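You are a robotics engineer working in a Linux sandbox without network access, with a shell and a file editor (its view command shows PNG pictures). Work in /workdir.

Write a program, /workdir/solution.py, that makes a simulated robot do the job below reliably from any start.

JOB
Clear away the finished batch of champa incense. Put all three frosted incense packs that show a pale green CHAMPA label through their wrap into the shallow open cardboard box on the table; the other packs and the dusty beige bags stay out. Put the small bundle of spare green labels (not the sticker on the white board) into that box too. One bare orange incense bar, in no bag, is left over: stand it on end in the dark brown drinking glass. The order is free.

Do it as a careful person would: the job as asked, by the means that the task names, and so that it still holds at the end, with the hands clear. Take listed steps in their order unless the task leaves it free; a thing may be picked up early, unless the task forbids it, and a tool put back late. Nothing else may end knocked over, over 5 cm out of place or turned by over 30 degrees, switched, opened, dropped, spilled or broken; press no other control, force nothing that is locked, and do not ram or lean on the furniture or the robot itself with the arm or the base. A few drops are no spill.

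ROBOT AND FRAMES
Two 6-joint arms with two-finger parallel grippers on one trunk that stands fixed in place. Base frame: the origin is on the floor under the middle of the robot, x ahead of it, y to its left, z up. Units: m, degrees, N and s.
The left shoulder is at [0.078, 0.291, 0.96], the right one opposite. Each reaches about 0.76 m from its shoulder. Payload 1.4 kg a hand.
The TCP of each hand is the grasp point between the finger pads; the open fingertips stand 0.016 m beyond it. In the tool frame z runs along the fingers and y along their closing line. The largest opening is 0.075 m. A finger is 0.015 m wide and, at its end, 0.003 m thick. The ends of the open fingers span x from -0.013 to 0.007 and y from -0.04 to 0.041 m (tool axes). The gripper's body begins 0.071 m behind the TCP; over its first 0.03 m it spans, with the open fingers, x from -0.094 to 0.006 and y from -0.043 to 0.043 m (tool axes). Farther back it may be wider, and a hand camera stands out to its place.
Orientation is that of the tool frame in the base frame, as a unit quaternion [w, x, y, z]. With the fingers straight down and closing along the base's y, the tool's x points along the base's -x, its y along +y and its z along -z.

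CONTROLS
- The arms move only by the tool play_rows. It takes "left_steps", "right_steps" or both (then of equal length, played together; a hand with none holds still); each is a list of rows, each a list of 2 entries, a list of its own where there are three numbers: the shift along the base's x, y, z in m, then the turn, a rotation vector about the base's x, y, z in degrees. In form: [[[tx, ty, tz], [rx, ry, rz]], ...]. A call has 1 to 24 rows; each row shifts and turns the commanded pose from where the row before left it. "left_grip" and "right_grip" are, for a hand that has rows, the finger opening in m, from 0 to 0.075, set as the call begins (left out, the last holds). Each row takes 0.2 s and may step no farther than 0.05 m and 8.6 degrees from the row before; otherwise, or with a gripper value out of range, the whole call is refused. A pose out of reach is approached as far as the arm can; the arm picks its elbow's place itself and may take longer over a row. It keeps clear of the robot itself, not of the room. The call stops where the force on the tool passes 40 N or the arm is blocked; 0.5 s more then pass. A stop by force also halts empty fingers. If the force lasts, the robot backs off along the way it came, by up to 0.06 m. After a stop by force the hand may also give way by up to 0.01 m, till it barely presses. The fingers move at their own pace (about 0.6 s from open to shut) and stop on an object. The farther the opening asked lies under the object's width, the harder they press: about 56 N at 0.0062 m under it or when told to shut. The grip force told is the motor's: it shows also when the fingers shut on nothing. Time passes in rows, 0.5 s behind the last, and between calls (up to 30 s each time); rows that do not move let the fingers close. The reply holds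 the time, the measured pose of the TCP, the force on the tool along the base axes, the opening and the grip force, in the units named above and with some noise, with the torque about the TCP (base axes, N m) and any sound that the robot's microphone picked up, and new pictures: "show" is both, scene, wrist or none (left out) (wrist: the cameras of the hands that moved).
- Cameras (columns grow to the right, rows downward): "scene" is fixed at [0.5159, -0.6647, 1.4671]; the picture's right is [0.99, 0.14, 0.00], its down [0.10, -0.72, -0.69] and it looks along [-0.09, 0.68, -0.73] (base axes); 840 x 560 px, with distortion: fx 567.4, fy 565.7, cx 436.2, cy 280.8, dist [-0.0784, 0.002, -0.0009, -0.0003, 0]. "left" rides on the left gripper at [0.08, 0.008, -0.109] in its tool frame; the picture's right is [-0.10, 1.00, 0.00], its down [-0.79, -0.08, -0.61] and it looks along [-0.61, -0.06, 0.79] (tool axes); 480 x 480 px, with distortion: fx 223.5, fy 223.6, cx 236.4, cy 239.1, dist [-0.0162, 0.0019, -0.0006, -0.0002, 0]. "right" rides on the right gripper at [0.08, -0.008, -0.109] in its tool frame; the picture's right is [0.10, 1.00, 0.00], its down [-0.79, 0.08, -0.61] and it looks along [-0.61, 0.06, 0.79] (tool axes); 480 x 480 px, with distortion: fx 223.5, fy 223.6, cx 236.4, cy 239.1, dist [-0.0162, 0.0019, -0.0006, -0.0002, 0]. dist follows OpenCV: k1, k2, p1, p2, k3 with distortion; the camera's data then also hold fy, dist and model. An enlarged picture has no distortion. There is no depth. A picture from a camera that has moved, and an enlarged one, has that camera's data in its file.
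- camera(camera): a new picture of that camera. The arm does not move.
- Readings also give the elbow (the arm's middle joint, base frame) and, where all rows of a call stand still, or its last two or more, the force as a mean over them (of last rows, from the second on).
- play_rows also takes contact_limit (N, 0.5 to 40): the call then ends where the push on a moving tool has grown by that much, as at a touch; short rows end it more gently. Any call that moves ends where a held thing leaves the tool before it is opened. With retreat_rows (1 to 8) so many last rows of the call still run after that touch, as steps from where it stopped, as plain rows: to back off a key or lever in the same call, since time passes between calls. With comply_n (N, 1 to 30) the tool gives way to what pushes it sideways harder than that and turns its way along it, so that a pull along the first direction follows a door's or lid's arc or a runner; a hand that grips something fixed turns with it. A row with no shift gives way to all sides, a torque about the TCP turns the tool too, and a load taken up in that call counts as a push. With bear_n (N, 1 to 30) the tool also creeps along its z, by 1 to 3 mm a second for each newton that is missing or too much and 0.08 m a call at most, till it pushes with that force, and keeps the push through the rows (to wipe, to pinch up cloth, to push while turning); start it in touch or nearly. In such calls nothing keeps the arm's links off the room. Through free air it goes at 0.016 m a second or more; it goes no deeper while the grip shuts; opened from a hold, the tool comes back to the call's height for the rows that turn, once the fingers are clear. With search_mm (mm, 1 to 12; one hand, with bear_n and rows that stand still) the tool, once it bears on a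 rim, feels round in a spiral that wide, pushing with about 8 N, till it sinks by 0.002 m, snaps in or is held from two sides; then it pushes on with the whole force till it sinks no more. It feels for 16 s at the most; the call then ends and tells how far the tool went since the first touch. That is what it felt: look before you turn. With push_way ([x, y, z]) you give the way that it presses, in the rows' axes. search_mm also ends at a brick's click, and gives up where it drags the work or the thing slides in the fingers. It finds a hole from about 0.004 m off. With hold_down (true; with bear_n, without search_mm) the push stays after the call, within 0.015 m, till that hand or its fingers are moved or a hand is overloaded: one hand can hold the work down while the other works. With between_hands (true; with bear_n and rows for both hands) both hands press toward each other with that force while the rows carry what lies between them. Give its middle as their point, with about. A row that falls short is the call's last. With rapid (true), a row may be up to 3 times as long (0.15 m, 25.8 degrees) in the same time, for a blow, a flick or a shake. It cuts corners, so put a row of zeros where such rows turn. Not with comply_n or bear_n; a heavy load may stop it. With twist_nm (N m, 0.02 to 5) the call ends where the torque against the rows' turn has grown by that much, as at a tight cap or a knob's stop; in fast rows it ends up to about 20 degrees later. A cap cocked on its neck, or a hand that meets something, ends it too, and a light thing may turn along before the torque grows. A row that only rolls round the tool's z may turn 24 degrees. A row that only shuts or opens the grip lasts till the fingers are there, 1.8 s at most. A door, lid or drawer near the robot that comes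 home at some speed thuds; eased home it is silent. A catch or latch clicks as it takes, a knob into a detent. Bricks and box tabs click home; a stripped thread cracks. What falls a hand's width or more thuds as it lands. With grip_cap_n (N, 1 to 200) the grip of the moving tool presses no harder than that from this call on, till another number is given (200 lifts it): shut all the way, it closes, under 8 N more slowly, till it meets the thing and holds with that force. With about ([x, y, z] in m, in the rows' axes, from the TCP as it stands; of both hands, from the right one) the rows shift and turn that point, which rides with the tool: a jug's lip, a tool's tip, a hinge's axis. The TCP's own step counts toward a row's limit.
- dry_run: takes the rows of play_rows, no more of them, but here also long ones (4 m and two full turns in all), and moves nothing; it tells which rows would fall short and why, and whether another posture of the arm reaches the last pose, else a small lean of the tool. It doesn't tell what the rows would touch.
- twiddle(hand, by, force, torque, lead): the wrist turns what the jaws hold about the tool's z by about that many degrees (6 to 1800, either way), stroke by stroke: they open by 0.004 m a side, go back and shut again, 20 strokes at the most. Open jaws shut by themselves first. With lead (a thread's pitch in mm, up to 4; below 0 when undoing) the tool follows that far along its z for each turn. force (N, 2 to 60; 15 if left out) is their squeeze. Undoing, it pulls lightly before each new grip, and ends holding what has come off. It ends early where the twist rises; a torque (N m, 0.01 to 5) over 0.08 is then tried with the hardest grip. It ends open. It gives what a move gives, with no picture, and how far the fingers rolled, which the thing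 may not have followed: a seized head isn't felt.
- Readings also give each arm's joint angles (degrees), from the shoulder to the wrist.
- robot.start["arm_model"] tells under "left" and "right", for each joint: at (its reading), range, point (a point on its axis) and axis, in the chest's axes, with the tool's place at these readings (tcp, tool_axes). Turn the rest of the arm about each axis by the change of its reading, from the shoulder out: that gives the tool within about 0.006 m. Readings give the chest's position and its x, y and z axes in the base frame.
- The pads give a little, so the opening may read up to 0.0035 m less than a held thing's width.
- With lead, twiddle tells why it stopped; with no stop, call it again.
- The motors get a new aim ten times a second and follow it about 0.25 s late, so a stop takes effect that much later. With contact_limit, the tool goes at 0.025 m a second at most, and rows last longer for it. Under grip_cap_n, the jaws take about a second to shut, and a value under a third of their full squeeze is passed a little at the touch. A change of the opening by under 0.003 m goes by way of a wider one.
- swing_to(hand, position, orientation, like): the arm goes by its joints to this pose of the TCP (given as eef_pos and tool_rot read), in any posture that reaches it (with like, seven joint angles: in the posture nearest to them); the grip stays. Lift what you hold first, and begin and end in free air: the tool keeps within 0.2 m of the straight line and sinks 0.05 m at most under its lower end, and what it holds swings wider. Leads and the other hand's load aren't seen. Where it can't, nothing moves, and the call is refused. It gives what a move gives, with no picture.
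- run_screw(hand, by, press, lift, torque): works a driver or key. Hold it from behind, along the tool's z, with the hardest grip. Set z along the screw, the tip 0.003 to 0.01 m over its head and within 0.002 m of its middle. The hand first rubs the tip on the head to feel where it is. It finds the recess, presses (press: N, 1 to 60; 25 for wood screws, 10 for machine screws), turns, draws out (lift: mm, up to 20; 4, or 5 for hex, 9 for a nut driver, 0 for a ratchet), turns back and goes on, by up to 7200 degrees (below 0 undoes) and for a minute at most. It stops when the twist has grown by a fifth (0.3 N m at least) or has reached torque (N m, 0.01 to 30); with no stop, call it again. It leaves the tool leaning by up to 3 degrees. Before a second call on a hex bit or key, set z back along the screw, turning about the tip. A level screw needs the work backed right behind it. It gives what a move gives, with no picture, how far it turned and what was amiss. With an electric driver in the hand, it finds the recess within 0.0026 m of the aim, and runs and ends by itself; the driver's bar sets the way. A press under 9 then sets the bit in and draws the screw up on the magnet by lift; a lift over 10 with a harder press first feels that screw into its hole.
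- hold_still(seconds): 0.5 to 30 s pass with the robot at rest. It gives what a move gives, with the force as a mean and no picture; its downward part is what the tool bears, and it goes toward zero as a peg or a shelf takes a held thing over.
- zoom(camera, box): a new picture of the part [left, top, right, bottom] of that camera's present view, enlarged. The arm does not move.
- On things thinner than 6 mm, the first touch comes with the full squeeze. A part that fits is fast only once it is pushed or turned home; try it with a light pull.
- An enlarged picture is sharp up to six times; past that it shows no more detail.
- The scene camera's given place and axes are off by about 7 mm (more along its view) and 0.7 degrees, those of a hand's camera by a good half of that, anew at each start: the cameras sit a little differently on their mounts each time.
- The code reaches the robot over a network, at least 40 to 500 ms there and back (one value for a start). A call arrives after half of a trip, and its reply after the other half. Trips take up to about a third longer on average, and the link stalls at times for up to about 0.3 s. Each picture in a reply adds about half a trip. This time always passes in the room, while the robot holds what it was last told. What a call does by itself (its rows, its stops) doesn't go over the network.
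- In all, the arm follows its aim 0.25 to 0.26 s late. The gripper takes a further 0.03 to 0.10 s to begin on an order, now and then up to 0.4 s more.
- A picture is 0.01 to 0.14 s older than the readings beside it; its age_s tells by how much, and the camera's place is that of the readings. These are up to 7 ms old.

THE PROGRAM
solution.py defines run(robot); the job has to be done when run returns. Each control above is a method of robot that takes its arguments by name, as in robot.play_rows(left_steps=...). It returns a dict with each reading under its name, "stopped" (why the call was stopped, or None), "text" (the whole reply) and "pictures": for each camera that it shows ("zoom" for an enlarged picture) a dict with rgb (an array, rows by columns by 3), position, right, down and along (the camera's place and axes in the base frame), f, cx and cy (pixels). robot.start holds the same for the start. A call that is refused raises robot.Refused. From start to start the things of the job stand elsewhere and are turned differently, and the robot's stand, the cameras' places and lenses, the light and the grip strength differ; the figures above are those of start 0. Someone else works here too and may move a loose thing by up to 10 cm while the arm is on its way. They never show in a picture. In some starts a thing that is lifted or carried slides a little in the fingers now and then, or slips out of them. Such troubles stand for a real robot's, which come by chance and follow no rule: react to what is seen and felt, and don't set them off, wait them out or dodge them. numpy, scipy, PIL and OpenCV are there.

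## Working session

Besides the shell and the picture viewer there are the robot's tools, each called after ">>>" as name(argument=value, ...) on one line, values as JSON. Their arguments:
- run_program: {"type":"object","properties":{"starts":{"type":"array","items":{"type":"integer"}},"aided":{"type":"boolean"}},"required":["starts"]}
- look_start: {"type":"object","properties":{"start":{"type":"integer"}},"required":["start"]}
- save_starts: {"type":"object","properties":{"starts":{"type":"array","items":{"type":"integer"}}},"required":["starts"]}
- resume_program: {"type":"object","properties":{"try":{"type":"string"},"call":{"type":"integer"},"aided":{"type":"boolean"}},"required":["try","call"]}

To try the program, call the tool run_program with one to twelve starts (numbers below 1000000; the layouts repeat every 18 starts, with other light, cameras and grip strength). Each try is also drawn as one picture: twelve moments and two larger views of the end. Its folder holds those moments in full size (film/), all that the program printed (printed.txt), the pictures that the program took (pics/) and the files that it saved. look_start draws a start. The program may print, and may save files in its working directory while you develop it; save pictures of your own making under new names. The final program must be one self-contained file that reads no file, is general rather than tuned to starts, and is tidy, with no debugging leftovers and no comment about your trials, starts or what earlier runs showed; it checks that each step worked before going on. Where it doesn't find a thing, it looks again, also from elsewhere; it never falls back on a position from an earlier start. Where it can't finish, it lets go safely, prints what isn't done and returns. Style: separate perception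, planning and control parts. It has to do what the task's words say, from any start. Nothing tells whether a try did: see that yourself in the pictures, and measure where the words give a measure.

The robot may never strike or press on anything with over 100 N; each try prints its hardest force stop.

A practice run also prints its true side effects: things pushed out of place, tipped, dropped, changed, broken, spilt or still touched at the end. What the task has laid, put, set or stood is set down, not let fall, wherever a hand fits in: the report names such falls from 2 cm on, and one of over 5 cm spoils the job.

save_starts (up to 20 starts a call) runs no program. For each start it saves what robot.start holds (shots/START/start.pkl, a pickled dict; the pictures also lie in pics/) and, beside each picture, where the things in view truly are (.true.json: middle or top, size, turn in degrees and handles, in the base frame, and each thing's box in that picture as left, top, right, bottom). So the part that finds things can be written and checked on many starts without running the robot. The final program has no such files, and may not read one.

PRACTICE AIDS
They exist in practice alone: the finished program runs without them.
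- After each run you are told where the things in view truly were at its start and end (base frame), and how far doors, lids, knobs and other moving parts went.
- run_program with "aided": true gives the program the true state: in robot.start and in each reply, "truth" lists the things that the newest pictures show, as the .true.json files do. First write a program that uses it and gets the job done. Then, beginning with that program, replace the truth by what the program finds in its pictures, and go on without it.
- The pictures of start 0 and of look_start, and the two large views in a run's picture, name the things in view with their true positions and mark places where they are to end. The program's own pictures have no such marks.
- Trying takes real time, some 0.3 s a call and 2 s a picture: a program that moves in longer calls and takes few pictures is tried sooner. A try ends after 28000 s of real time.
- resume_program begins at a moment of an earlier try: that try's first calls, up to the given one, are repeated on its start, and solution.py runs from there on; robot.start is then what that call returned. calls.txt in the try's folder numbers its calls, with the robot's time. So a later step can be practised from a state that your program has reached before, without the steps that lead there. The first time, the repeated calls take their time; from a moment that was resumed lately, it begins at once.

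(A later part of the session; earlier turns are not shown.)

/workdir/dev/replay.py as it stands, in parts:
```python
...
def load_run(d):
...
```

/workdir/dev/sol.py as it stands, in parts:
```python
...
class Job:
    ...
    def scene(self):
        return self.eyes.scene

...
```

```bash
cd /workdir; cat src/40_planning.py
```

```text
# ======================================================================================
# Planning: clearances, grasps, goals and routes
# ======================================================================================

@dataclass(frozen=True)
class Action:
    """A push, or a carry to the thing's goal ("put") or to a handier place ("shift").

    Poses are (position, axes).  `grasp` is the tool's pose in the frame of the thing, whose
    origin is the middle of its underside; `goal` is that frame's pose at the end.
    """
    kind: str
    thing: Thing
    hand: str
    grasp: tuple
    width: float                             # of the thing between the fingers
    opening: float
    goal: tuple
    cost: float
    hover: float                             # how high over the thing the hand comes and leaves


JOINT_LIMITS = np.array([(-100, 110), (-50, 105), (36, 155), (-82, 83), (20, 160), (-112, 112)]).T * DEG
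JOINT_COMFORT = np.array([(-70, 80), (-30, 85), (52, 130), (-68, 72), (45, 135), (-90, 90)]).T * DEG
POSTS = ((0.0, 0.0, 0.06), (0.06, 0.3, 0.07), (0.06, -0.3, 0.07))      # the trunk and the arms' feet
HOVER = {"table": 0.07, "box": 0.10, "glass": 0.175}                   # heights of the straight moves
RELEASE_SLACK = 0.005
PUSH_OPENING = 0.008
WORST_COST = 14.0


def frame(thing):
    return at_height(thing.centre, thing.foot), turn(thing.heading * UP)


def compose(outer, inner):
    """A pose given in the frame of another one, in the base frame."""
    return outer[0] + (outer[1] @ inner[0][..., None])[..., 0], outer[1] @ inner[1]


def raised(pose, height):
    return pose[0] + np.asarray(height)[..., None] * UP, pose[1]


def pick_out(poses, index):
    return poses[0][index], poses[1][index]


def table_of(*values):
    """Every combination of the values, as one array for each."""
    return np.array(list(itertools.product(*values)), float).T


def outline(size):
    """Points round and along the underside of a block, in its own frame."""
    along = np.linspace(-0.5, 0.5, int(size[0] / 0.02) + 2) * size[0]
    return np.array([(x, y, 0.0) for x in along for y in (-size[1] / 2, 0, size[1] / 2)])


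def hand_shape():
    """Spheres on a shut hand: x, y, z, radius, and the side of the finger that each rides on."""
    spheres = []
    for side, z in itertools.product((-1, 1), (0.016, 0.008, 0.0, -0.01, -0.02, -0.04, -0.055)):
        low, high, thickness = (np.interp(-z, -FINGER_SECTIONS[:, 0], FINGER_SECTIONS[:, k]) for k in (1, 2, 3))
        for x in np.linspace(low, high, int((high - low) / 0.03) + 2):
            spheres += [(x, side * y, z, 0.0, side) for y in ((0.0, thickness) if z >= 0 else (thickness,))]
    spheres += [(x, y, -0.085, 0.012, 0) for x in (-0.086, -0.058, -0.03, -0.002) for y in (-0.04, 0, 0.04)]
    spheres += [(-0.044, 0, -0.12, 0.035, 0), (-0.044, 0, -0.166, 0.07, 0), (-0.044, 0, -0.24, 0.055, 0),
                (0.03, 0, -0.122, 0.014, 0), (0.058, 0, -0.122, 0.014, 0), (*HAND_CAMERA, 0.024, 0)]
    return np.array(spheres)


HAND_SHAPE = hand_shape()


def hand_points(pose, opening):
    local = HAND_SHAPE[:, :3] + np.asarray(opening)[..., None, None] / 2 * HAND_SHAPE[:, 4:] * [0, 1, 0]
    return pose[0][..., None, :] + local @ np.swapaxes(pose[1], -1, -2)


def held_points(action):
    """The outline of a held thing in the tool frame."""
    return (outline(action.thing.size) - action.grasp[0]) @ action.grasp[1]


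def joint_cost(joints):
    """Nothing in comfort, one for each joint at its limit, and no end beyond it or out of reach."""
    strain = np.maximum(((joints[..., None, :] - JOINT_COMFORT) / (JOINT_LIMITS - JOINT_COMFORT)).max(-2), 0)
    return np.where((strain <= 1).all(-1), (strain ** 2).sum(-1), np.inf)


class Room:
    """The things on the table as layers: each a raster of distances, a height and a wanted gap."""

    GRID = Grid.over((-0.08, 0.9, -0.6, 0.6), 0.002)
    FLAT, CLUTTER, BOWLS, BOX, GLASS, POSTS, BOXED, TABLE, STAND = range(9)
    WANTED = np.array([0.007, 0.007, 0.025, 0.025, 0.045, 0.03, 0.02, 0.025, 0.043], np.float32)
    COSTLY = np.array([0.001, 0.001, 0.011, 0.013, 0.025, 0.015, 0.008, 0.011, 0.032], np.float32)
    MOST = np.array([5, 4] + [np.inf] * 7, np.float32)

    def __init__(self, scene, without=None):
        places = self.GRID.places()
        flat = [thing for thing in scene.loose if thing is not without]

        def nearest(things):
            return np.min([thing.outside(places) for thing in things if thing] + [np.ones(self.GRID.shape)], 0)

        def top(things, least):
            return max([thing.foot + thing.size[2] for thing in things if thing] + [TABLE_Z + least])

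        cells = np.moveaxis(scene.clutter.grid.cell(places), -1, 0)
        taken = ndimage.map_coordinates(scene.clutter.taken, cells, order=0)
        clutter = (ndimage.distance_transform_edt(~taken) - ndimage.distance_transform_edt(taken)) * self.GRID.step
        filled = all(thing.kind != "bar" for thing in scene.loose)
        posts = np.min([np.linalg.norm(places - post[:2], axis=-1) - post[2] for post in POSTS], 0)
        layers = [(nearest(flat), top(flat, 0.014)), (clutter, TABLE_Z + 0.022),
                  (nearest(scene.bowls), top(scene.bowls, 0) + 0.002),
                  (np.abs(nearest([scene.box]) + BOX_WALL / 2) - BOX_WALL / 2, top([scene.box], 0)),
                  (nearest([scene.glass]) - 0.012 * filled, top([scene.glass], 0.175 * filled)),
                  (posts, SHOULDER[2] + 0.04), (nearest(scene.boxed), top(scene.boxed, 0)),
                  (-np.ones(self.GRID.shape), TABLE_Z),
                  (np.maximum(places[..., 0] - STAND_EDGE, np.abs(places[..., 1]) - STAND_SIDE), STAND_TOP)]
        self.distances = np.dstack([distance for distance, _ in layers]).astype(np.float32)
        self.tops = np.array([height for _, height in layers], np.float32)

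    def gaps(self, points):
        """The distance of each point from each layer."""
        cells = np.clip(np.rint(self.GRID.cell(points)).astype(int), 0, np.array(self.GRID.shape) - 1)
        beside = self.distances[cells[..., 0], cells[..., 1]]
        above = points[..., 2:].astype(np.float32) - self.tops
        return np.where((beside > 0) & (above > 0), np.hypot(beside, above), np.maximum(beside, above))

    def price(self, gaps):
        """The cost of the least gaps to the layers: nothing where wanted, one where costly."""
        lack = np.maximum(self.WANTED - gaps, 0) / (self.WANTED - self.COSTLY)
        return np.minimum(lack ** 3, self.MOST).sum(-1)

    def hand_gaps(self, pose, opening, touching):
        """A hand's least gaps; if `touching`, its fingers may meet the table and what is boxed."""
        gaps = self.gaps(hand_points(pose, opening)) - HAND_SHAPE[:, 3:4].astype(np.float32)
        if touching:
            gaps[..., HAND_SHAPE[:, 4] != 0, self.BOXED:self.STAND] = 1
        return gaps.min(-2)

    def hidden(self, places, viewpoint):
        """The share of places on the table that the box or the glass hides from a viewpoint."""
        points = at_height(places, TABLE_Z + 0.01)[..., None, :]
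        rays = (viewpoint - points) / (viewpoint[2] - points[..., 2:])
        gaps = self.gaps(points + rays * np.arange(0, 0.115, 0.005)[:, None])
        return (gaps[..., [self.BOX, self.GLASS]].min((-1, -2)) < 0.003).mean(-1)


def finger_poses(places, heading, pitch, roll=0.0):
    """Tool poses whose fingertips stand on the table at the places of a thing's frame."""
    axes = tool_axes(heading, pitch, roll)
    tips = np.array([(x, 0, z) for z, *ends, _ in FINGER_SECTIONS[:2] for x in ends])
    position = at_height(places, 0) - axes @ [-0.002, 0, 0.009]
    position[:, 2] = -(axes[:, 2] @ tips.T).min(1)
    return position, axes


@dataclass(frozen=True)
class Grasps:
    """Ways to pinch a thing: the tool's poses in its frame, the widths pinched, and their costs."""
    poses: tuple
    widths: np.ndarray
    costs: np.ndarray

    # For each kind the distances from its middle with their costs, and degrees of (skew, side lean).
    OFFSETS = {"pack": {0.0: 0.0, 0.012: 0.1, 0.024: 0.4, 0.034: 1.0}, "bundle": {0.0: 0.0, 0.007: 0.5},
               "bar": {0.0: 0.0, 0.03: 0.05, 0.058: 0.1, 0.064: 0.3, 0.07: 1.0}}
    SLANTS = {"pack": ((0, 7),), "bundle": ((9, 0), (18, 0)), "bar": ((0, 11), (0, 20))}

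    @classmethod
    def of(cls, thing, plain=False):
        offsets = cls.OFFSETS[thing.kind]
        slants = [(0, 0)] + [(s * a, s * b) for a, b in cls.SLANTS[thing.kind] for s in (-1, 1) if not plain]
        offset, quarter, pitch, slant = table_of(
            sorted({*offsets, *(-o for o in offsets)}), range(0, 4, 1 if thing.kind == "bundle" else 2),
            np.arange(-21, 52, 3 if thing.kind == "bundle" and not plain else 6), range(len(slants)))
        skew, roll = np.array(slants)[slant.astype(int)].T * DEG
        heading = quarter * np.pi / 2
        costs = np.array([offsets[abs(o)] for o in offset]) + (pitch / 55) ** 2 + (skew / 0.3) ** 2 + np.abs(roll)
        widths = np.where(quarter % 2, *thing.size[:2]) + 0.016 * np.abs(skew)
        return cls(finger_poses(offset[:, None] * unit(heading), heading + skew, pitch * DEG, roll), widths, costs)

    def some(self, index):
        return Grasps(pick_out(self.poses, index), self.widths[index], self.costs[index])


def level_poses(places, headings, foot):
    return at_height(places, foot), turn(headings[:, None] * UP)


def outlines(poses, size):
    return poses[0][:, None] + outline(size) @ np.swapaxes(poses[1], -1, -2)


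def box_goals(scene, room, thing):
    """Poses in the box and their costs: clear of the walls, and beside the others if it can be."""
    box, long = scene.box, thing.kind == "pack"
    along, across, angle = table_of(np.linspace(-1, 1, 3) * (0.014 if long else 0.06),
                                    np.linspace(-1, 1, 7) * 0.046, np.arange(0, 360, 10 if long else 15) * DEG)
    poses = level_poses(box.centre + np.c_[along, across] @ box.axes, box.heading + angle, BOX_FLOOR)
    points = outlines(poses, thing.size)
    walls = np.where(np.arange(len(room.tops)) == room.BOX, -box.outside(points).max(1, keepdims=True) - BOX_WALL, 1)
    lane = 0.046 if len(scene.boxed) < 2 else 0.0
    cost = room.price(walls) + long * (np.abs(wrap(angle, np.pi)) + 12 * np.abs(np.abs(across) - lane))
    crowded = np.zeros(len(cost))
    for other in scene.boxed:
        gap = other.outside(points).min(1)
        crowded = np.maximum(crowded, np.clip((0.012 - gap) / 0.012, 0, 1))
        poses[0][:, 2] = np.maximum(poses[0][:, 2], (gap < 0.002) * (other.foot + other.size[2]))
    cost += 0.8 * crowded + 20 * (poses[0][:, 2] - BOX_FLOOR)
    keep = np.argsort(cost)[:300]
    return pick_out(poses, keep), cost[keep]


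def glass_goals(scene, bar):
    """Poses of the bar on end in the glass, better where the hand does not hide it."""
    heading, end, lean = table_of(np.arange(0, 360, 8) * DEG, (-1, 1), np.array([-4, 0, 4, 8]) * DEG)
    ahead = at_height(unit(heading), 0)
    up = np.cos(lean)[:, None] * UP + np.sin(lean)[:, None] * ahead
    back = np.sin(lean)[:, None] * UP - np.cos(lean)[:, None] * ahead
    length = end[:, None] * up
    foot = at_height(scene.glass.centre, GLASS_FLOOR) - 0.04 * lean[:, None] * ahead
    middle = foot + bar.size[0] / 2 * up - bar.size[2] / 2 * back
    sight = scene.viewpoint[:2] - scene.glass.centre
    behind = np.clip(-unit(heading) @ sight / np.linalg.norm(sight) - 0.5, 0, 0.35) / 0.35
    return (middle, np.stack([length, np.cross(back, length), back], -1)), (lean / 0.14) ** 2 + behind


def rests_safely(scene, centres, ends):
    """Whether a thing with these middles and outlines is well on the table and off the robot."""
    return (centres[..., 0] > scene.edge + 0.035) & (ends[..., 0].min(-1) > STAND_EDGE + 0.015)


def table_goals(scene, room, thing, count=360):
    """Free places on the table, in the scene camera's sight, where a thing may be laid down."""
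    random = np.random.default_rng(0)
    places = random.uniform((scene.edge + 0.04, -0.35), (0.62, 0.36), (12000, 2))
    poses = level_poses(places, random.uniform(0, 2 * np.pi, len(places)), TABLE_Z)
    points = outlines(poses, thing.size)
    gaps = room.gaps(points).min(1) - 0.014
    gaps[:, room.BOXED:] = 1
    overhang = np.maximum(scene.edge + 0.01 - points[..., 0].min(1), 0)
    cost = room.price(gaps) + (overhang / 0.05) ** 2
    free = (cost < 1.5) & rests_safely(scene, places, points) & (scene.box.outside(places) > 0)
    keep = np.flatnonzero(free)[:count]
    return pick_out(poses, keep), cost[keep] + 2 * room.hidden(points[keep, ::4], scene.viewpoint)


class Planner:
    """Chooses the next action.

    `offsets` tell for each arm how its joints differ from their readings, and `setbacks` are the
    hands and tool poses at which something has gone wrong.
    """

    ORDER = {"bar": 0.0, "pack": 2.5, "bundle": 6.0}
    DETOUR, SETBACK = 1.2, 1.0

    def __init__(self, scene, offsets, setbacks):
        self.scene, self.offsets, self.setbacks = scene, offsets, setbacks

    def next_action(self):
        options = [action for thing in self.scene.loose for action in self._options(thing)
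                   if action.cost < WORST_COST]
        return min(options, default=None, key=lambda action: action.cost + self.ORDER[action.thing.kind])

    def new_goal(self, action, kinds):
        """Where to go with a thing that is already held: the best goal for these kinds of carry."""
        room = Room(self.scene, action.thing)
        held = Grasps(pick_out(action.grasp, None), np.array([action.width]), np.zeros(1))
        for kind in kinds:
            goals, cost, hover = (self._final_goals if kind == "put" else self._table_goals)(room, action.thing)
            cost = cost + self._laying(room, action.hand, goals, held, hover)[:, 0]
            if (cost < WORST_COST).any():
                return replace(action, kind=kind, goal=pick_out(goals, cost.argmin()), cost=cost.min())
        return None

    def lookout(self, place):
        """A hand and its pose for looking down on a place of the table."""
        room = Room(self.scene)
        z, short, heading, pitch = table_of((0.96, 1.0), (0.0, 0.05, 0.1, 0.2), np.arange(-90, 91, 15) * DEG,
                                            np.arange(-10, 31, 10) * DEG)
        poses = (at_height(place - (short + 0.2 * np.tan(pitch))[:, None] * unit(heading), z),
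                 tool_axes(heading, pitch))
        costs = np.array([self._standing(room, hand, poses, MAX_OPENING, 0.0) for hand in HANDS])
        costs += 10 * short + 5 * (z - 0.96) + pitch ** 2 + 0.1 * heading ** 2
        hand, best = np.unravel_index(costs.argmin(), costs.shape)
        return HANDS[hand], pick_out(poses, best)

    def _options(self, thing):
        room, plain = Room(self.scene, thing), Grasps.of(thing, plain=True)
        picks = {hand: self._good_picks(room, hand, thing) for hand in HANDS}

        def carries(kind, goals, goal_costs, hover):
            for hand, (grasps, openings) in picks.items():
                costs = self._laying(room, hand, goals, grasps, hover) + goal_costs[:, None]
                if np.isfinite(costs).any():
                    goal, grasp = np.unravel_index(costs.argmin(), costs.shape)
                    yield Action(kind, thing, hand, pick_out(grasps.poses, grasp), float(grasps.widths[grasp]),
                                 float(openings[grasp]), pick_out(goals, goal), float(costs.min()),
                                 self._hover(thing))

        goals, goal_costs, hover = self._final_goals(room, thing)
        options = list(carries("put", goals, goal_costs, hover))
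        puts = {hand: (self._laying(room, hand, goals, plain, hover) + goal_costs[:, None]).min(0) for hand in HANDS}
        least = min(costs.min() for costs in puts.values())
        if any(action.cost < least + self.DETOUR for action in options):
            return options
        spots, spot_costs, hover = self._table_goals(room, thing)
        onward = np.min([(self._laying(room, hand, spots, replace(plain, costs=puts[hand]), hover)).min(1)
                         for hand in HANDS], 0)
        options += carries("shift", spots, spot_costs + onward + self.DETOUR, hover)
        if thing.kind == "pack":
            options += self._pushes(room, thing, least + 2 * self.DETOUR)
        return options

    def _hover(self, thing):
        return HOVER["box" if self.scene.box.outside(thing.centre) < 0 else "table"]

    def _final_goals(self, room, thing):
        if thing.kind == "bar":
            return (*glass_goals(self.scene, thing), HOVER["glass"])
        return (*box_goals(self.scene, room, thing), HOVER["box"])

    def _table_goals(self, room, thing):
        return (*table_goals(self.scene, room, thing), HOVER["table"])

    def _standing(self, room, hand, poses, opening, hover):
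        """The cost of coming straight down into each of the tool poses."""
        cost = np.maximum(*(joint_cost(arm_joints(hand, *raised(poses, height)) - self.offsets[hand])
                            for height in (0.0, hover)))
        for position, axes in (pose for which, pose in self.setbacks if which == hand):
            apart = ((poses[0] - position) ** 2).sum(-1) / 0.04 ** 2 + ((poses[1] - axes) ** 2).sum((-1, -2)) / 0.5
            cost = cost + self.SETBACK * np.exp(-apart)
        opening = np.broadcast_to(opening, cost.shape)
        reached = np.argwhere(np.isfinite(cost))
        for first in range(0, len(reached), 1000):
            some = tuple(reached[first:first + 1000].T)
            cost[some] += room.price(room.hand_gaps(pick_out(poses, some), opening[some], touching=True))
        return cost

    def _picking(self, room, hand, thing, grasps):
        """For each grasp its cost where the thing lies, and the opening to come down with."""
        poses = compose(frame(thing), grasps.poses)
        openings = np.minimum(grasps.widths + 2 * np.array([[0.016], [0.011], [0.008], [0.005]]), MAX_OPENING)
        costs = np.array([self._standing(room, hand, poses, opening, self._hover(thing)) for opening in openings])
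        upper_tip = (openings + grasps.widths) / 2 * poses[1][:, 2, 1]
        costs += grasps.costs + (0.01 / (openings - grasps.widths)) ** 3 + (upper_tip / 0.005) ** 2
        return costs.min(0), openings[costs.argmin(0), np.arange(len(grasps.widths))]

    def _good_picks(self, room, hand, thing):
        """The grasps worth a closer look, with their openings."""
        grasps = Grasps.of(thing)
        costs, openings = self._picking(room, hand, thing, grasps)
        good = np.argsort(costs)[:min(250, (costs < min(costs.min() + 2.5, WORST_COST)).sum())]
        return replace(grasps, costs=costs).some(good), openings[good]

    def _laying(self, room, hand, goals, grasps, hover):
        """The cost of each goal (rows) with each grasp (columns)."""
        poses = compose(pick_out(goals, np.s_[:, None]), grasps.poses)
        return self._standing(room, hand, poses, grasps.widths + 2 * RELEASE_SLACK, hover) + grasps.costs

    def _pushes(self, room, pack, onward):
        """Ways to slide a pack lengthwise out from between its neighbours."""
        whole, plain = Room(self.scene), Grasps.of(pack, plain=True)
        touching = sum(other is not pack and other.outside(pack.spine()).min() < pack.size[1] / 2 + 0.012
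                       for other in self.scene.loose)
        options = []
        for way, distance in itertools.product((-1, 1), (0.08, 0.1, 0.12, 0.14)):
            moved = replace(pack, centre=pack.centre + way * distance * pack.axes[0])
            if not rests_safely(self.scene, moved.centre, moved.corners()):
                continue
            swept = replace(moved, size=(pack.size[0], pack.size[1] - 0.026, 0))
            lane = room.gaps(outlines(pick_out(frame(swept), None), swept.size)[0]).min(0)
            lane[room.BOXED:] = 1
            later = min(self._picking(room, hand, moved, plain)[0].min() for hand in HANDS)
            shared = onward + room.price(lane) + later + 3 * distance - 0.5 * touching
            gap, quarter, pitch = table_of((0.018, 0.026), (0, 2), np.arange(0, 41, 5))
            fingers = finger_poses(np.outer(pack.size[0] / 2 + gap, (-way, 0)), quarter * np.pi / 2, pitch * DEG)
            start = compose(frame(pack), fingers)
            travel = way * (distance + gap - 0.004)[:, None] * at_height(pack.axes[0], 0)
            for hand in HANDS:
                cost = shared + (pitch / 55) ** 2 + np.max([self._standing(
                    whole if share == 0 else room, hand, (start[0] + share * travel, start[1]), PUSH_OPENING,
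                    HOVER["table"]) for share in (0, 0.33, 0.67, 1)], 0)
                best = cost.argmin()
                end = replace(pack, centre=pack.centre + travel[best, :2])
                options.append(Action("push", pack, hand, pick_out(fingers, best), 0.0, PUSH_OPENING,
                                      frame(end), float(cost[best]), HOVER["table"]))
        return options


def straight(hand, first, second, count=12):
    """The joint angles along a straight line from one tool pose to another."""
    shares = np.linspace(0, 1, count + 1)[:, None]
    return arm_joints(hand, first[0] + shares * (second[0] - first[0]),
                      turn(shares * turn_between(first[1], second[1])) @ first[1])


def find_route(room, hand, start, goal, offsets, opening, held=None):
    """A short path of joint angles that keeps the hand, and what it holds, well clear of things."""
    random = np.random.default_rng(0)
    shares = np.linspace(0, 1, 40)[:, None]
    bezier = np.hstack([(1 - shares) ** 3, 3 * shares * (1 - shares) ** 2, 3 * shares ** 2 * (1 - shares), shares ** 3])
    margin = 0.018 * np.minimum(1, 8 * np.minimum(shares, 1 - shares))
    best = between(start, goal, 4)
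    for spread in (16 * DEG, 10 * DEG, 5 * DEG, 3 * DEG):
        noise = random.normal(0, spread, (80, 4, 6)) * random.random((80, 1, 1))
        noise += random.normal(0, spread, (80, 4, 1)) * [0, -1, 0, 1, 0, 0]
        noise[0] = noise[:, 0] = noise[:, 3] = 0
        paths = bezier @ (best + noise)
        position, axes = arm_pose(hand, paths)
        gaps = room.hand_gaps((position, axes), opening, touching=False)
        if held is not None:
            load = room.gaps(position[..., None, :] + held @ np.swapaxes(axes, -1, -2)).min(-2)
            load[..., room.STAND] += 0.025
            gaps = np.minimum(gaps, load)
        gaps[..., :room.BOWLS] -= 0.012
        risk = room.price(gaps - margin) + np.minimum(joint_cost(paths - offsets), 20)
        length = np.linalg.norm(np.diff(paths, axis=1), axis=-1).sum(1)
        best = best + noise[np.argmin(4 * risk.mean(1) + 0.5 * risk.max(1) + 0.5 * length)]
    return bezier @ best
```

```bash
cd /workdir/dev; cat t22.py; cat log.py; cat short.py; cat build.py; grep -n '!!!!' -B8 -A25 ../runs/012_start76/trace.txt | cut -c1-200
```

```text
import sys,pickle,glob,numpy as np
from scipy.spatial.transform import Rotation
def logs(d):
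    f=open(d+'/log.pkl','rb'); out=[]
    while True:
        try: out.append(pickle.load(f))
        except EOFError: return out
d='/workdir/runs/'+sys.argv[1]; a,b=int(sys.argv[2]),int(sys.argv[3]); names=sys.argv[4].split(',')
for n,(name,k,rep) in enumerate(logs(d)):
    if a<=n<=b and name!='zoom':
        h='left' if 'left_steps' in k else 'right'
        print(n,h[0],rep.get('clock'),(np.array(rep[h+'_eef_pos'])*1000).round(),rep[h+'_grip_width'],np.round(rep[h+'_force']),' | '.join(f"{(np.array(t.get('centre',t.get('top')))*1000).round()} y{t.get('yaw')} t{t.get('tilt')}" for t in rep.get('truth') or [] if any(x in t['name']+str(t.get('size')) for x in names)))
import pickle as _pk, time as _tm, traceback as _tb, sys as _sys
np.set_printoptions(precision=0, suppress=True, linewidth=200)
_F = open('trace.txt', 'w')
def _say(*a): print(*a, file=_F, flush=True)
def _lean(r): return {**r, 'pictures': {c: {k: v for k, v in p.items() if k != 'rgb'} for c, p in r.get('pictures', {}).items()}}
class _Rec:
    def __init__(s, r):
        s.r = r; s.start = r.start; s.Refused = r.Refused; s.n = 0; s.f = open('log.pkl', 'wb'); _pk.dump(('start', {}, _lean(r.start)), s.f); s.t0 = _tm.time(); s.truth = r.start.get('truth'); s.last = r.start
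    def __getattr__(s, name):
        def call(**k):
            t = _tm.time(); rep = getattr(s.r, name)(**k); s.n += 1; _pk.dump((name, k, _lean(rep)), s.f); s.f.flush()
            if name == 'play_rows':
                s.last = rep; h = 'left' if 'left_steps' in k else 'right'
                _say(f'   #{s.n} {h} rows {len(k[h+"_steps"])} wall {_tm.time()-t:.0f}/{_tm.time()-s.t0:.0f} t {rep["clock"]} p', np.array(rep[h+'_eef_pos'])*1000, 'F', np.array(rep[h+'_force']), 'w', rep[h+'_grip_width'], (rep['stopped'] or '')[:90], 'SHORT' if any('out of reach' in x for x in rep) else '')
            return rep
        return call
def _th(t): return 'None' if t is None else f'{t.kind} {t.centre*1000} {np.degrees(t.heading):.0f} s{t.score:.2f}'
def _spy(owner, name, show):
    f = getattr(owner, name) if owner else globals()[name]
    def g(*a, **k):
        r = f(*a, **k); _say(name, show(r, *a)); return r
    setattr(owner, name, g) if owner else globals().__setitem__(name, g)
def _act(a):
    if a is None: return 'None'
    p, R = compose(frame(a.thing), a.grasp); q, S = compose(a.goal, a.grasp)
    return f"==== {a.kind} {_th(a.thing)} {a.hand} pitch {np.degrees(np.arcsin(-R[2,0])):.0f} at {p*1000} open {a.opening*1000:.0f} to {q*1000} cost {a.cost:.1f}"
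_spy(Planner, 'next_action', lambda r, *a: _act(r))
_spy(Planner, 'new_goal', lambda r, *a: _act(r))
_spy(Eyes, 'survey', lambda r, e, *a: ' | '.join(map(_th, e.scene.things())))
_spy(Eyes, 'calibrate', lambda r, e, *a: f'edge {e.scene.edge:.3f} ' + str([np.degrees(e.rigs[h].error).round(1).tolist() for h in HANDS]))
_spy(Registration, 'locate', lambda r, s, sc, v: f'n {r} shift {(arm_pose(v.camera, v.joints+v.rig.error+v.own_error)[0]-arm_pose(v.camera, v.joints+v.rig.error)[0])*1000} own {np.degrees(v.own_error).round(1).tolist()}')
_spy(Eyes, 'confirm', lambda r, e, t, c, w: _th(r) + ' | wrist: ' + _th(refit(c, t, 0.03)) + f' like {likeness(t.view, c, t, 0.006):.2f} {likeness(t.view, w, t):.2f}')
_spy(Planner, 'lookout', lambda r, p, pl: f'{pl*1000} {r[0]} {r[1][0]*1000}')
_spy(Job, 'note', lambda r, j, t: f'!!!! {t}')
_spy(Eyes, 'find_holders', lambda r, e, vs: f'{_th(e.scene.box)} {_th(e.scene.glass)}')
_spy(Body, 'touch_down', lambda r, b, h, p, *a: f'height {r*1000:.1f} off {(b.pose(h)[0]-p[0])*1000}')
_spy(None, 'find_bar_foot', lambda r, v, f, t: f'{r[0]*1000} s{r[1]:.2f} expected foot {f*1000} top {t*1000}')
_spy(None, 'bar_in_glass', lambda r, *a: f'{r:.2f}')
_spy(None, 'covers_box_floor', lambda r, *a: r)
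_run = run
def run(robot):
    try: _run(_Rec(robot))
    except Exception: _say(_tb.format_exc()); print(_tb.format_exc()[-400:])
Job.MOST_SETBACKS = 4
Job.MOST_ACTIONS = 15
import glob,sys
src=''.join(open(f).read() for f in sorted(glob.glob('/workdir/src/[0-9]*.py'))).rstrip()+'\n'
open('/workdir/dev/sol.py','w').write(src)
if len(sys.argv)>1:
    open('/workdir/solution.py','w').write(src+''.join('\n\n'+open('/workdir/dev/'+a).read() for a in sys.argv[1:] if a!='final'))
51-   #36 left rows 3 wall 8/617 t 128.0 p [378. 166. 798.] F [ 0. -0.  2.] w 0.0715  
52-confirm pack [385. 165.] -6 s0.88 | wrist: pack [388. 165.] -6 s0.58 like 0.81 0.86
53-   #37 left rows 2 wall 6/624 t 130.3 p [379. 165. 786.] F [-1.  0.  1.] w 0.0715  
54-   #38 left rows 4 wall 21/645 t 132.9 p [381. 166. 766.] F [-0. -1.  1.] w 0.0715 stopped in row 4 (left hand): the force on the tool changed by as much as was asked; the c 
55-touch_down height 0.2 off [-0. -0.  0.]
56-   #39 left rows 1 wall 2/647 t 134.8 p [382. 166. 766.] F [-2.  0.  1.] w 0.0357  
57-   #40 left rows 3 wall 9/656 t 136.4 p [382. 166. 843.] F [-0. -1. -2.] w 0.0357  
58-   #41 left rows 14 wall 33/690 t 140.0 p [324. -63. 873.] F [ 4. -5. -1.] w 0.0 stopped in row 12 (left hand): the held thing left the tool; the commanded pose is now the 
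59:note !!!! stopped in row 12 (left hand): the held thing left the tool
60-   #42 left rows 2 wall 7/696 t 141.9 p [322. -60. 881.] F [-1.  0. -2.] w 0.0  
61-   #43 left rows 16 wall 41/738 t 146.5 p [ 241.  444. 1008.] F [2. 1. 2.] w 0.0  
62-find_holders box [ 358. -152.] 85 s0.75 glass [546. -65.] 0 s0.67
63-survey box [ 358. -152.] 85 s0.75 | glass [546. -65.] 0 s0.67 | bowl [ 331. -423.] 0 s0.87 | bowl [566. 284.] 0 s0.71 | bundle [593. 183.] -11 s0.90 | pack [377. 245.] -7 s0.68 | pack [379.  47.] -
64-next_action ==== put pack [379.  47.] -4 s0.93 right pitch 3 at [376.  47. 766.] open 56 to [ 388. -157.  770.] cost 0.6
65-   #48 right rows 19 wall 48/808 t 166.3 p [379.  46. 849.] F [-3. -3. -0.] w 0.0561  
66-locate n 51 shift [ 3. -3.  1.] own [-0.4, -0.1, -0.1, 0.1, 0.2, -0.3]
67-find_holders box [ 358. -153.] 85 s0.71 glass [546. -65.] 0 s0.71
68-   #49 right rows 4 wall 8/817 t 169.7 p [379.  52. 811.] F [-0. -0.  2.] w 0.0561  
69-confirm pack [379.  47.] -4 s0.93 | wrist: pack [375.  46.] -4 s0.52 like 0.77 0.94
70-   #50 right rows 2 wall 4/821 t 172.2 p [379.  52. 807.] F [ 0. -0.  2.] w 0.0561  
71-   #51 right rows 5 wall 8/829 t 173.8 p [374.  51. 799.] F [-1. -1. -0.] w 0.0561 stopped in row 2 (right hand): the force on the tool changed by as much as was asked; the  
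72-   #52 right rows 5 wall 24/853 t 176.8 p [373.  57. 768.] F [ 0. -1.  4.] w 0.0561  
73-touch_down height -5.9 off [-1.  3. -6.]
74-   #53 right rows 1 wall 2/855 t 178.7 p [373.  55. 768.] F [-3. -5.  5.] w 0.0352  
75-   #54 right rows 4 wall 12/868 t 180.5 p [372.  52. 842.] F [-0.  1. -2.] w 0.0352  
76-   #55 right rows 14 wall 34/902 t 184.8 p [ 388. -156.  874.] F [ 5.  2. -0.] w 0.0357  
77-find_holders box [ 359. -152.] 85 s0.72 glass [546. -65.] 0 s0.68
78-locate n 18 shift [ 3. -0.  0.] own [-0.4, 0.0, -0.1, -0.4, -0.2, -0.0]
79-   #56 right rows 2 wall 7/910 t 187.5 p [ 387. -156.  864.] F [2. 2. 0.] w 0.0357  
80-   #57 right rows 10 wall 50/960 t 193.1 p [ 386. -154.  772.] F [ 0. -0.  1.] w 0.0357 stopped in row 10 (right hand): the force on the tool changed by as much as was asked; the 
81-touch_down height -4.8 off [-1.  1. -5.]
82-   #58 right rows 1 wall 2/962 t 194.5 p [ 388. -153.  771.] F [ 2.  0. -0.] w 0.0475  
83-   #59 right rows 4 wall 9/972 t 196.3 p [ 383. -156.  875.] F [-0. -2. -1.] w 0.0475  
84-   #60 right rows 13 wall 24/996 t 200.4 p [ 239. -439. 1002.] F [ 0. -1.  1.] w 0.0475  
```

```bash
cd /workdir; ls runs/012_start72 runs/012_start72/pics | head -80; cat dev/replay.py; cat dev/t25.py | head -60; cat dev/fake.py | head -120
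```

```text
runs/012_start72:
calls.txt
film
film.png
log.pkl
pics
printed.txt
solution.py
trace.txt

runs/012_start72/pics:
000_left.json
000_left.png
000_right.json
000_right.png
000_scene.json
000_scene.png
001_left.json
001_left.png
001_right.json
001_right.png
002_scene.json
002_scene.png
003_zoom.json
003_zoom.png
005_zoom.json
005_zoom.png
006_zoom.json
006_zoom.png
007_zoom.json
007_zoom.png
008_zoom.json
008_zoom.png
009_right.json
009_right.png
009_scene.json
009_scene.png
010_right.json
010_right.png
010_scene.json
010_scene.png
017_right.json
017_right.png
017_scene.json
017_scene.png
023_scene.json
023_scene.png
024_left.json
024_left.png
024_scene.json
024_scene.png
025_left.json
025_left.png
025_scene.json
025_scene.png
032_left.json
032_left.png
032_scene.json
032_scene.png
041_scene.json
041_scene.png
042_zoom.json
042_zoom.png
043_right.json
043_right.png
043_scene.json
043_scene.png
044_right.json
044_right.png
044_scene.json
044_scene.png
051_right.json
051_right.png
051_scene.json
051_scene.png
052_zoom.json
052_zoom.png
053_scene.json
053_scene.png
054_zoom.json
import pickle, cv2, numpy as np, os, json
def load_run(d):
    d = d if os.path.isdir(d) else '/workdir/runs/' + d
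    f = open(d + '/log.pkl', 'rb'); out = []
    while True:
        try: out.append(pickle.load(f))
        except EOFError: break
    import glob
    files = {}
    for fn in sorted(glob.glob(d + '/pics/*.png')): files.setdefault(os.path.basename(fn)[4:-4], []).append(fn)
    for n, (name, k, rep) in enumerate(out):
        for c, p in rep.get('pictures', {}).items():
            if files.get(c): p['file'] = files[c].pop(0); p['rgb'] = cv2.imread(p['file'])[..., ::-1].copy()
    return out
class Done(BaseException): pass
class Replay:
    class Refused(Exception): pass
    def __init__(s, log, stop=None): s.log = log; s.start = log[0][2]; s.n = 0; s.stop = stop
    def play_rows(s, **k):
        s.n += 1
        while s.n < len(s.log) and s.log[s.n][0] != 'play_rows': s.n += 1
        if s.n >= len(s.log) or (s.stop and s.n > s.stop): raise Done()
        return s.log[s.n][2]
    def zoom(s, camera, box):
        best, n = (0.5, None), s.n + 1
        while n < len(s.log) and s.log[n][0] == 'zoom':
            b = s.log[n][1]['box']
            i = max(0, min(b[2], box[2]) - max(b[0], box[0])) * max(0, min(b[3], box[3]) - max(b[1], box[1]))
            i /= (box[2] - box[0]) * (box[3] - box[1])
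            if i > best[0] and s.log[n][1]['camera'] == camera: best = (i, s.log[n][2])
            n += 1
        return best[1] or {'pictures': {'zoom': s.log[s.n][2]['pictures'][camera]}}
"""cache: calibrated rigs + located hover views + overviews for aided runs"""
import sys, os, pickle, glob
from sol import *
from replay import *
def prep(run):
    log=load_run(run); f=f'/workdir/pics/cache_{run}.pkl'
    rigs={n:Rig() for n in('scene',)+HANDS}; reg=Registration(rigs)
    V=lambda n,c: View(log[n][2]['pictures'][c],c,rigs[c],log[n][2])
    cache=pickle.load(open(f,'rb')) if os.path.exists(f) else {}
    first=[V(n,h) for n in(0,1) for h in HANDS]; ov=V(2,'scene')
    if 'rig' not in cache:
        reg.calibrate(ov,first); cache['rig']={n:r.error for n,r in rigs.items()}; cache['first']=[v.own_error for v in first]
    for n in rigs: rigs[n].error=cache['rig'][n]
    for v,e in zip(first,cache['first']): v.own_error=e
    out=[]
    for n,(name,k,rep) in enumerate(log):
        P=rep.get('pictures',{})
        if name!='play_rows' or 'scene' not in P or n<2: continue
        hands=[h for h in HANDS if h in P]; sc=V(n,'scene')
        if not hands:
            parked=all(abs(rep[h+'_eef_pos'][1])>0.4 for h in HANDS)
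            if parked: ov=sc
            out.append(('overview' if parked else 'scene',n,sc,None,rep)); continue
        w=V(n,hands[0])
        if n not in cache:
            if rep[hands[0]+'_grasp_force']<10: reg.locate(ov,w)
            cache[n]=w.own_error
        w.own_error=cache[n]; out.append(('hover' if rep[hands[0]+'_grasp_force']<10 else 'carry',n,sc,w,rep))
    pickle.dump(cache,open(f,'wb'))
    return first,out,log
def truths(rep):
    T={}
    for t in rep.get('truth') or []:
        k={'incense bar':'bar','bundle of champa labels':'bundle'}.get(t['name'])
        if t['name']=='incense pack' and 'size' in t: k={(36,179):'pack1',(34,186):'pack2',(42,184):'pack3'}.get((round(t['size'][0]*1000),round(t['size'][1]*1000)))
        if k: T[k]=Thing(k.rstrip('123'),np.array(t['centre'][:2]),wrap(np.radians(t['yaw']+90),np.pi),(t['size'][1],t['size'][0],t['size'][2]),1.0,t['foot_top_z'][0])
    return T
if __name__=='__main__':
    for r in sys.argv[1:]: prep(r); print(r,flush=True)
# dry test of the logic on recorded survey pictures (no physics)
import sys,pickle,glob,os,numpy as np
from scipy.spatial.transform import Rotation as Rot
os.chdir('/tmp'); sys.path.insert(0,'/workdir'); import solution as S
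L=pickle.load(open(glob.glob(f'/workdir/runs/00[67]_start{sys.argv[1]}/log.pkl')[0],'rb'))
class R:
    Refused=KeyError; start=L[0][1]; n=0
    def __init__(s): s.p={h:S.read_pose(s.start,h) for h in S.HANDS}; s.w={h:0.075 for h in S.HANDS}
    def play_rows(s,show='none',**k):
        s.n+=1; r=dict(L[min(s.n,2)][1]); r['pictures']={**L[1][1]['pictures'],**L[2][1]['pictures']}
        if s.n>int(sys.argv[2]): raise SystemExit
        for h in S.HANDS:
            for t,v in k.get(h+'_steps',[]):
                assert np.linalg.norm(t)<=0.05 and np.linalg.norm(v)<=8.6,(t,v); s.p[h]=(s.p[h][0]+t,S.turn(np.radians(v))@s.p[h][1])
            if h+'_grip' in k: s.w[h]=k[h+'_grip'] or (0.013 if s.n<10 else 0.035)
            if s.n>2: r[h+'_eef_pos']=s.p[h][0].tolist(); r[h+'_tool_rot']=np.roll(Rot.from_matrix(s.p[h][1]).as_quat(),1).tolist(); r[h+'_grip_width']=s.w[h]
        return r
    def zoom(s,camera,box): return {'pictures':{'zoom':L[2][1]['pictures']['scene']}}
S.run(R())
```

```bash
cd /workdir/dev; python t22.py 012_start72 84 97 0.186 | cut -c1-200;  python t22.py 012_start76 36 48 0.186,0.179 | cut -c1-250; python - <<'E'
from replay import *
L=load_run('012_start72')
for n in (91,94,95):
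    r=L[n][2]
    print(n,[ (p.get('file')) for p in r['pictures'].values()])
    for t in r.get('truth') or []:
        if t['name']=='incense pack': print('  ',t)
print(L[89][2]['text'])
E
```

```text
84 r 248.4 [399.  57. 814.] 0.0692 [ 0. -2.  1.] [403.  35. 758.] y-88.0 t0
85 r 250.4 [399.  58. 810.] 0.0692 [ 1. -1.  2.] [403.  35. 758.] y-88.0 t0
86 r 252.9 [396.  62. 773.] 0.0696 [1. 0. 4.] [403.  35. 758.] y-88.0 t0
87 r 254.8 [396.  64. 773.] 0.0337 [-0. -2.  4.] [403.  38. 758.] y-88.0 t0
88 r 256.4 [394.  60. 842.] 0.0337 [-0. -0. -3.] [400.  35. 824.] y-88.0 t2
89 r 259.3 [396. -72. 918.] 0.0 [-3. -2. -1.] [393.  17. 758.] y114.0 t180
90 r 260.7 [396. -71. 927.] 0.0 [-2. -2. -1.] [393.  17. 758.] y114.0 t180
91 r 264.2 [ 245. -440. 1003.] 0.0 [ 2. -1.  2.] [393.  17. 758.] y114.0 t180
94 r 271.1 [ 411. -204.  973.] 0.0744 [-8. -3. -4.] [393.  17. 758.] y114.0 t180
95 r 275.2 [ 240. -438. 1002.] 0.0744 [ 2. -1.  2.] [393.  17. 758.] y114.0 t180
36 l 128.0 [378. 166. 798.] 0.0715 [ 0. -0.  2.] [378. 165. 757.] y-96.0 t0 | [275. 214. 758.] y-96.0 t0
37 l 130.3 [379. 165. 786.] 0.0715 [-1.  0.  1.] [378. 165. 757.] y-96.0 t0 | [275. 214. 758.] y-96.0 t0
38 l 132.9 [381. 166. 766.] 0.0715 [-0. -1.  1.] [378. 165. 757.] y-96.0 t0 | [275. 214. 758.] y-96.0 t0
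39 l 134.8 [382. 166. 766.] 0.0357 [-2.  0.  1.] [378. 165. 757.] y-96.0 t0 | [275. 214. 758.] y-96.0 t0
40 l 136.4 [382. 166. 843.] 0.0357 [-0. -1. -2.] [378. 165. 834.] y-96.0 t0 | [275. 214. 758.] y-96.0 t0
41 l 140.0 [324. -63. 873.] 0.0 [ 4. -5. -1.] [374.  45. 757.] y-94.0 t0 | [275. 214. 758.] y-96.0 t0
42 l 141.9 [322. -60. 881.] 0.0 [-1.  0. -2.] [374.  45. 757.] y-94.0 t0 | [275. 214. 758.] y-96.0 t0
43 l 146.5 [ 241.  444. 1008.] 0.0 [2. 1. 2.] [374.  45. 757.] y-94.0 t0 | [275. 214. 758.] y-96.0 t0
48 r 166.3 [379.  46. 849.] 0.0561 [-3. -3. -0.] [374.  45. 757.] y-94.0 t0 | [275. 214. 758.] y-96.0 t0
91 ['/workdir/runs/012_start72/pics/099_scene.png']
   {'name': 'incense pack', 'centre': [0.446, -0.238, 0.761], 'size': [0.036, 0.179, 0.013], 'yaw': 162.0, 'tilt': 0, 'foot_top_z': [0.754, 0.767]}
   {'name': 'incense pack', 'centre': [0.393, 0.017, 0.758], 'size': [0.034, 0.186, 0.016], 'yaw': 114.0, 'tilt': 180, 'foot_top_z': [0.75, 0.767]}
   {'name': 'incense pack', 'centre': [0.379, 0.202, 0.757], 'size': [0.042, 0.184, 0.013], 'yaw': -95.0, 'tilt': 0, 'foot_top_z': [0.75, 0.763]}
   {'name': 'incense pack', 'centre': [0.465, 0.342, 0.761], 'size': [0.042, 0.182, 0.016], 'yaw': -106.0, 'tilt': 4, 'foot_top_z': [0.75, 0.772]}
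   {'name': 'incense pack', 'centre': [0.469, 0.302, 0.763], 'size': [0.029, 0.202, 0.025], 'yaw': -106.0, 'tilt': 0, 'foot_top_z': [0.75, 0.775]}
   {'name': 'incense pack', 'centre': [0.465, 0.263, 0.757], 'size': [0.036, 0.184, 0.013], 'yaw': -107.0, 'tilt': 0, 'foot_top_z': [0.75, 0.763]}
94 ['/workdir/runs/012_start72/pics/102_right.png']
   {'name': 'incense pack', 'centre': [0.446, -0.238, 0.761], 'size': [0.036, 0.179, 0.013], 'yaw': 162.0, 'tilt': 0, 'foot_top_z': [0.754, 0.767]}
   {'name': 'incense pack', 'centre': [0.393, 0.017, 0.758], 'size': [0.034, 0.186, 0.016], 'yaw': 114.0, 'tilt': 180, 'foot_top_z': [0.75, 0.767]}
   {'name': 'incense pack', 'centre': [0.379, 0.202, 0.757], 'size': [0.042, 0.184, 0.013], 'yaw': -95.0, 'tilt': 0, 'foot_top_z': [0.75, 0.763]}
   {'name': 'incense pack', 'centre': [0.465, 0.342, 0.761], 'size': [0.042, 0.182, 0.016], 'yaw': -106.0, 'tilt': 4, 'foot_top_z': [0.75, 0.772]}
95 ['/workdir/runs/012_start72/pics/103_scene.png']
   {'name': 'incense pack', 'centre': [0.446, -0.238, 0.761], 'size': [0.036, 0.179, 0.013], 'yaw': 162.0, 'tilt': 0, 'foot_top_z': [0.754, 0.767]}
   {'name': 'incense pack', 'centre': [0.393, 0.017, 0.758], 'size': [0.034, 0.186, 0.016], 'yaw': 114.0, 'tilt': 180, 'foot_top_z': [0.75, 0.767]}
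   {'name': 'incense pack', 'centre': [0.379, 0.202, 0.757], 'size': [0.042, 0.184, 0.013], 'yaw': -95.0, 'tilt': 0, 'foot_top_z': [0.75, 0.763]}
   {'name': 'incense pack', 'centre': [0.465, 0.342, 0.761], 'size': [0.042, 0.182, 0.016], 'yaw': -106.0, 'tilt': 4, 'foot_top_z': [0.75, 0.772]}
   {'name': 'incense pack', 'centre': [0.469, 0.302, 0.763], 'size': [0.029, 0.202, 0.025], 'yaw': -106.0, 'tilt': 0, 'foot_top_z': [0.75, 0.775]}
   {'name': 'incense pack', 'centre': [0.465, 0.263, 0.757], 'size': [0.036, 0.184, 0.013], 'yaw': -107.0, 'tilt': 0, 'foot_top_z': [0.75, 0.763]}
clock: 259.3
left_eef_pos: [0.2459, 0.4494, 0.9953]
left_tool_rot: [0.149, 0.027, 0.988, 0.008]
left_force: [0.4, 0.5, 0.9]
left_wrist_torque: [-0.03, 0.01, 0.02]
left_grip_width: 0.0457
left_grasp_force: 0.0
left_joint angles: [-39.1, -12.8, 0.0, 111.6, 67.4, 79.7, -41.0]
left_elbow: [0.0287, 0.2777, 1.2146]
right_eef_pos: [0.3964, -0.0718, 0.9177]
right_tool_rot: [0.104, -0.354, 0.928, 0.05]
right_force: [-3.2, -2.4, -0.8]
right_wrist_torque: [0.01, 0.0, 0.03]
right_grip_width: 0.0
right_grasp_force: 42.9
right_joint angles: [33.8, 28.2, 0.0, 82.6, 56.3, 87.2, -7.6]
right_elbow: [0.1782, -0.2184, 1.1916]
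right joints allow a turn about the tool's z of: [130.0, -110.0]
chest position: [-0.0, -0.0001, 0.9598]
chest axes: [[1.0, 0.0, -0.0001], [0.0, 1.0, -0.0001], [0.0001, 0.0001, 1.0]]
stopped in row 8 (right hand): the held thing left the tool; the commanded pose is now the measured one
```

```bash
cd /workdir/dev; python - <<'E'
import cv2,numpy as np,glob
d='/workdir/runs/012_start72/pics/'
fs=sorted(glob.glob(d+'*scene.png')); print([f[-13:] for f in fs])
a=cv2.imread(d+'099_scene.png'); b=cv2.imread([f for f in fs if f[-13:]<'088'][-1]); print([f for f in fs if f[-13:]<'088'][-1])
out=np.hstack([cv2.resize(x[160:400,380:740],None,fx=2,fy=2,interpolation=cv2.INTER_CUBIC) for x in (b,a)])
cv2.imwrite('/workdir/pics/v.png',out)
E
```

```text
['000_scene.png', '002_scene.png', '009_scene.png', '010_scene.png', '017_scene.png', '023_scene.png', '024_scene.png', '025_scene.png', '032_scene.png', '041_scene.png', '043_scene.png', '044_scene.png', '051_scene.png', '053_scene.png', '060_scene.png', '062_scene.png', '063_scene.png', '068_scene.png', '073_scene.png', '074_scene.png', '080_scene.png', '086_scene.png', '091_scene.png', '092_scene.png', '097_scene.png', '099_scene.png', '103_scene.png', '106_scene.png', '107_scene.png', '113_scene.png', '119_scene.png', '123_scene.png', '124_scene.png', '126_scene.png', '127_scene.png', '128_scene.png', '136_scene.png', '141_scene.png', '142_scene.png', '144_scene.png']
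/workdir/runs/012_start72/pics/086_scene.png
```

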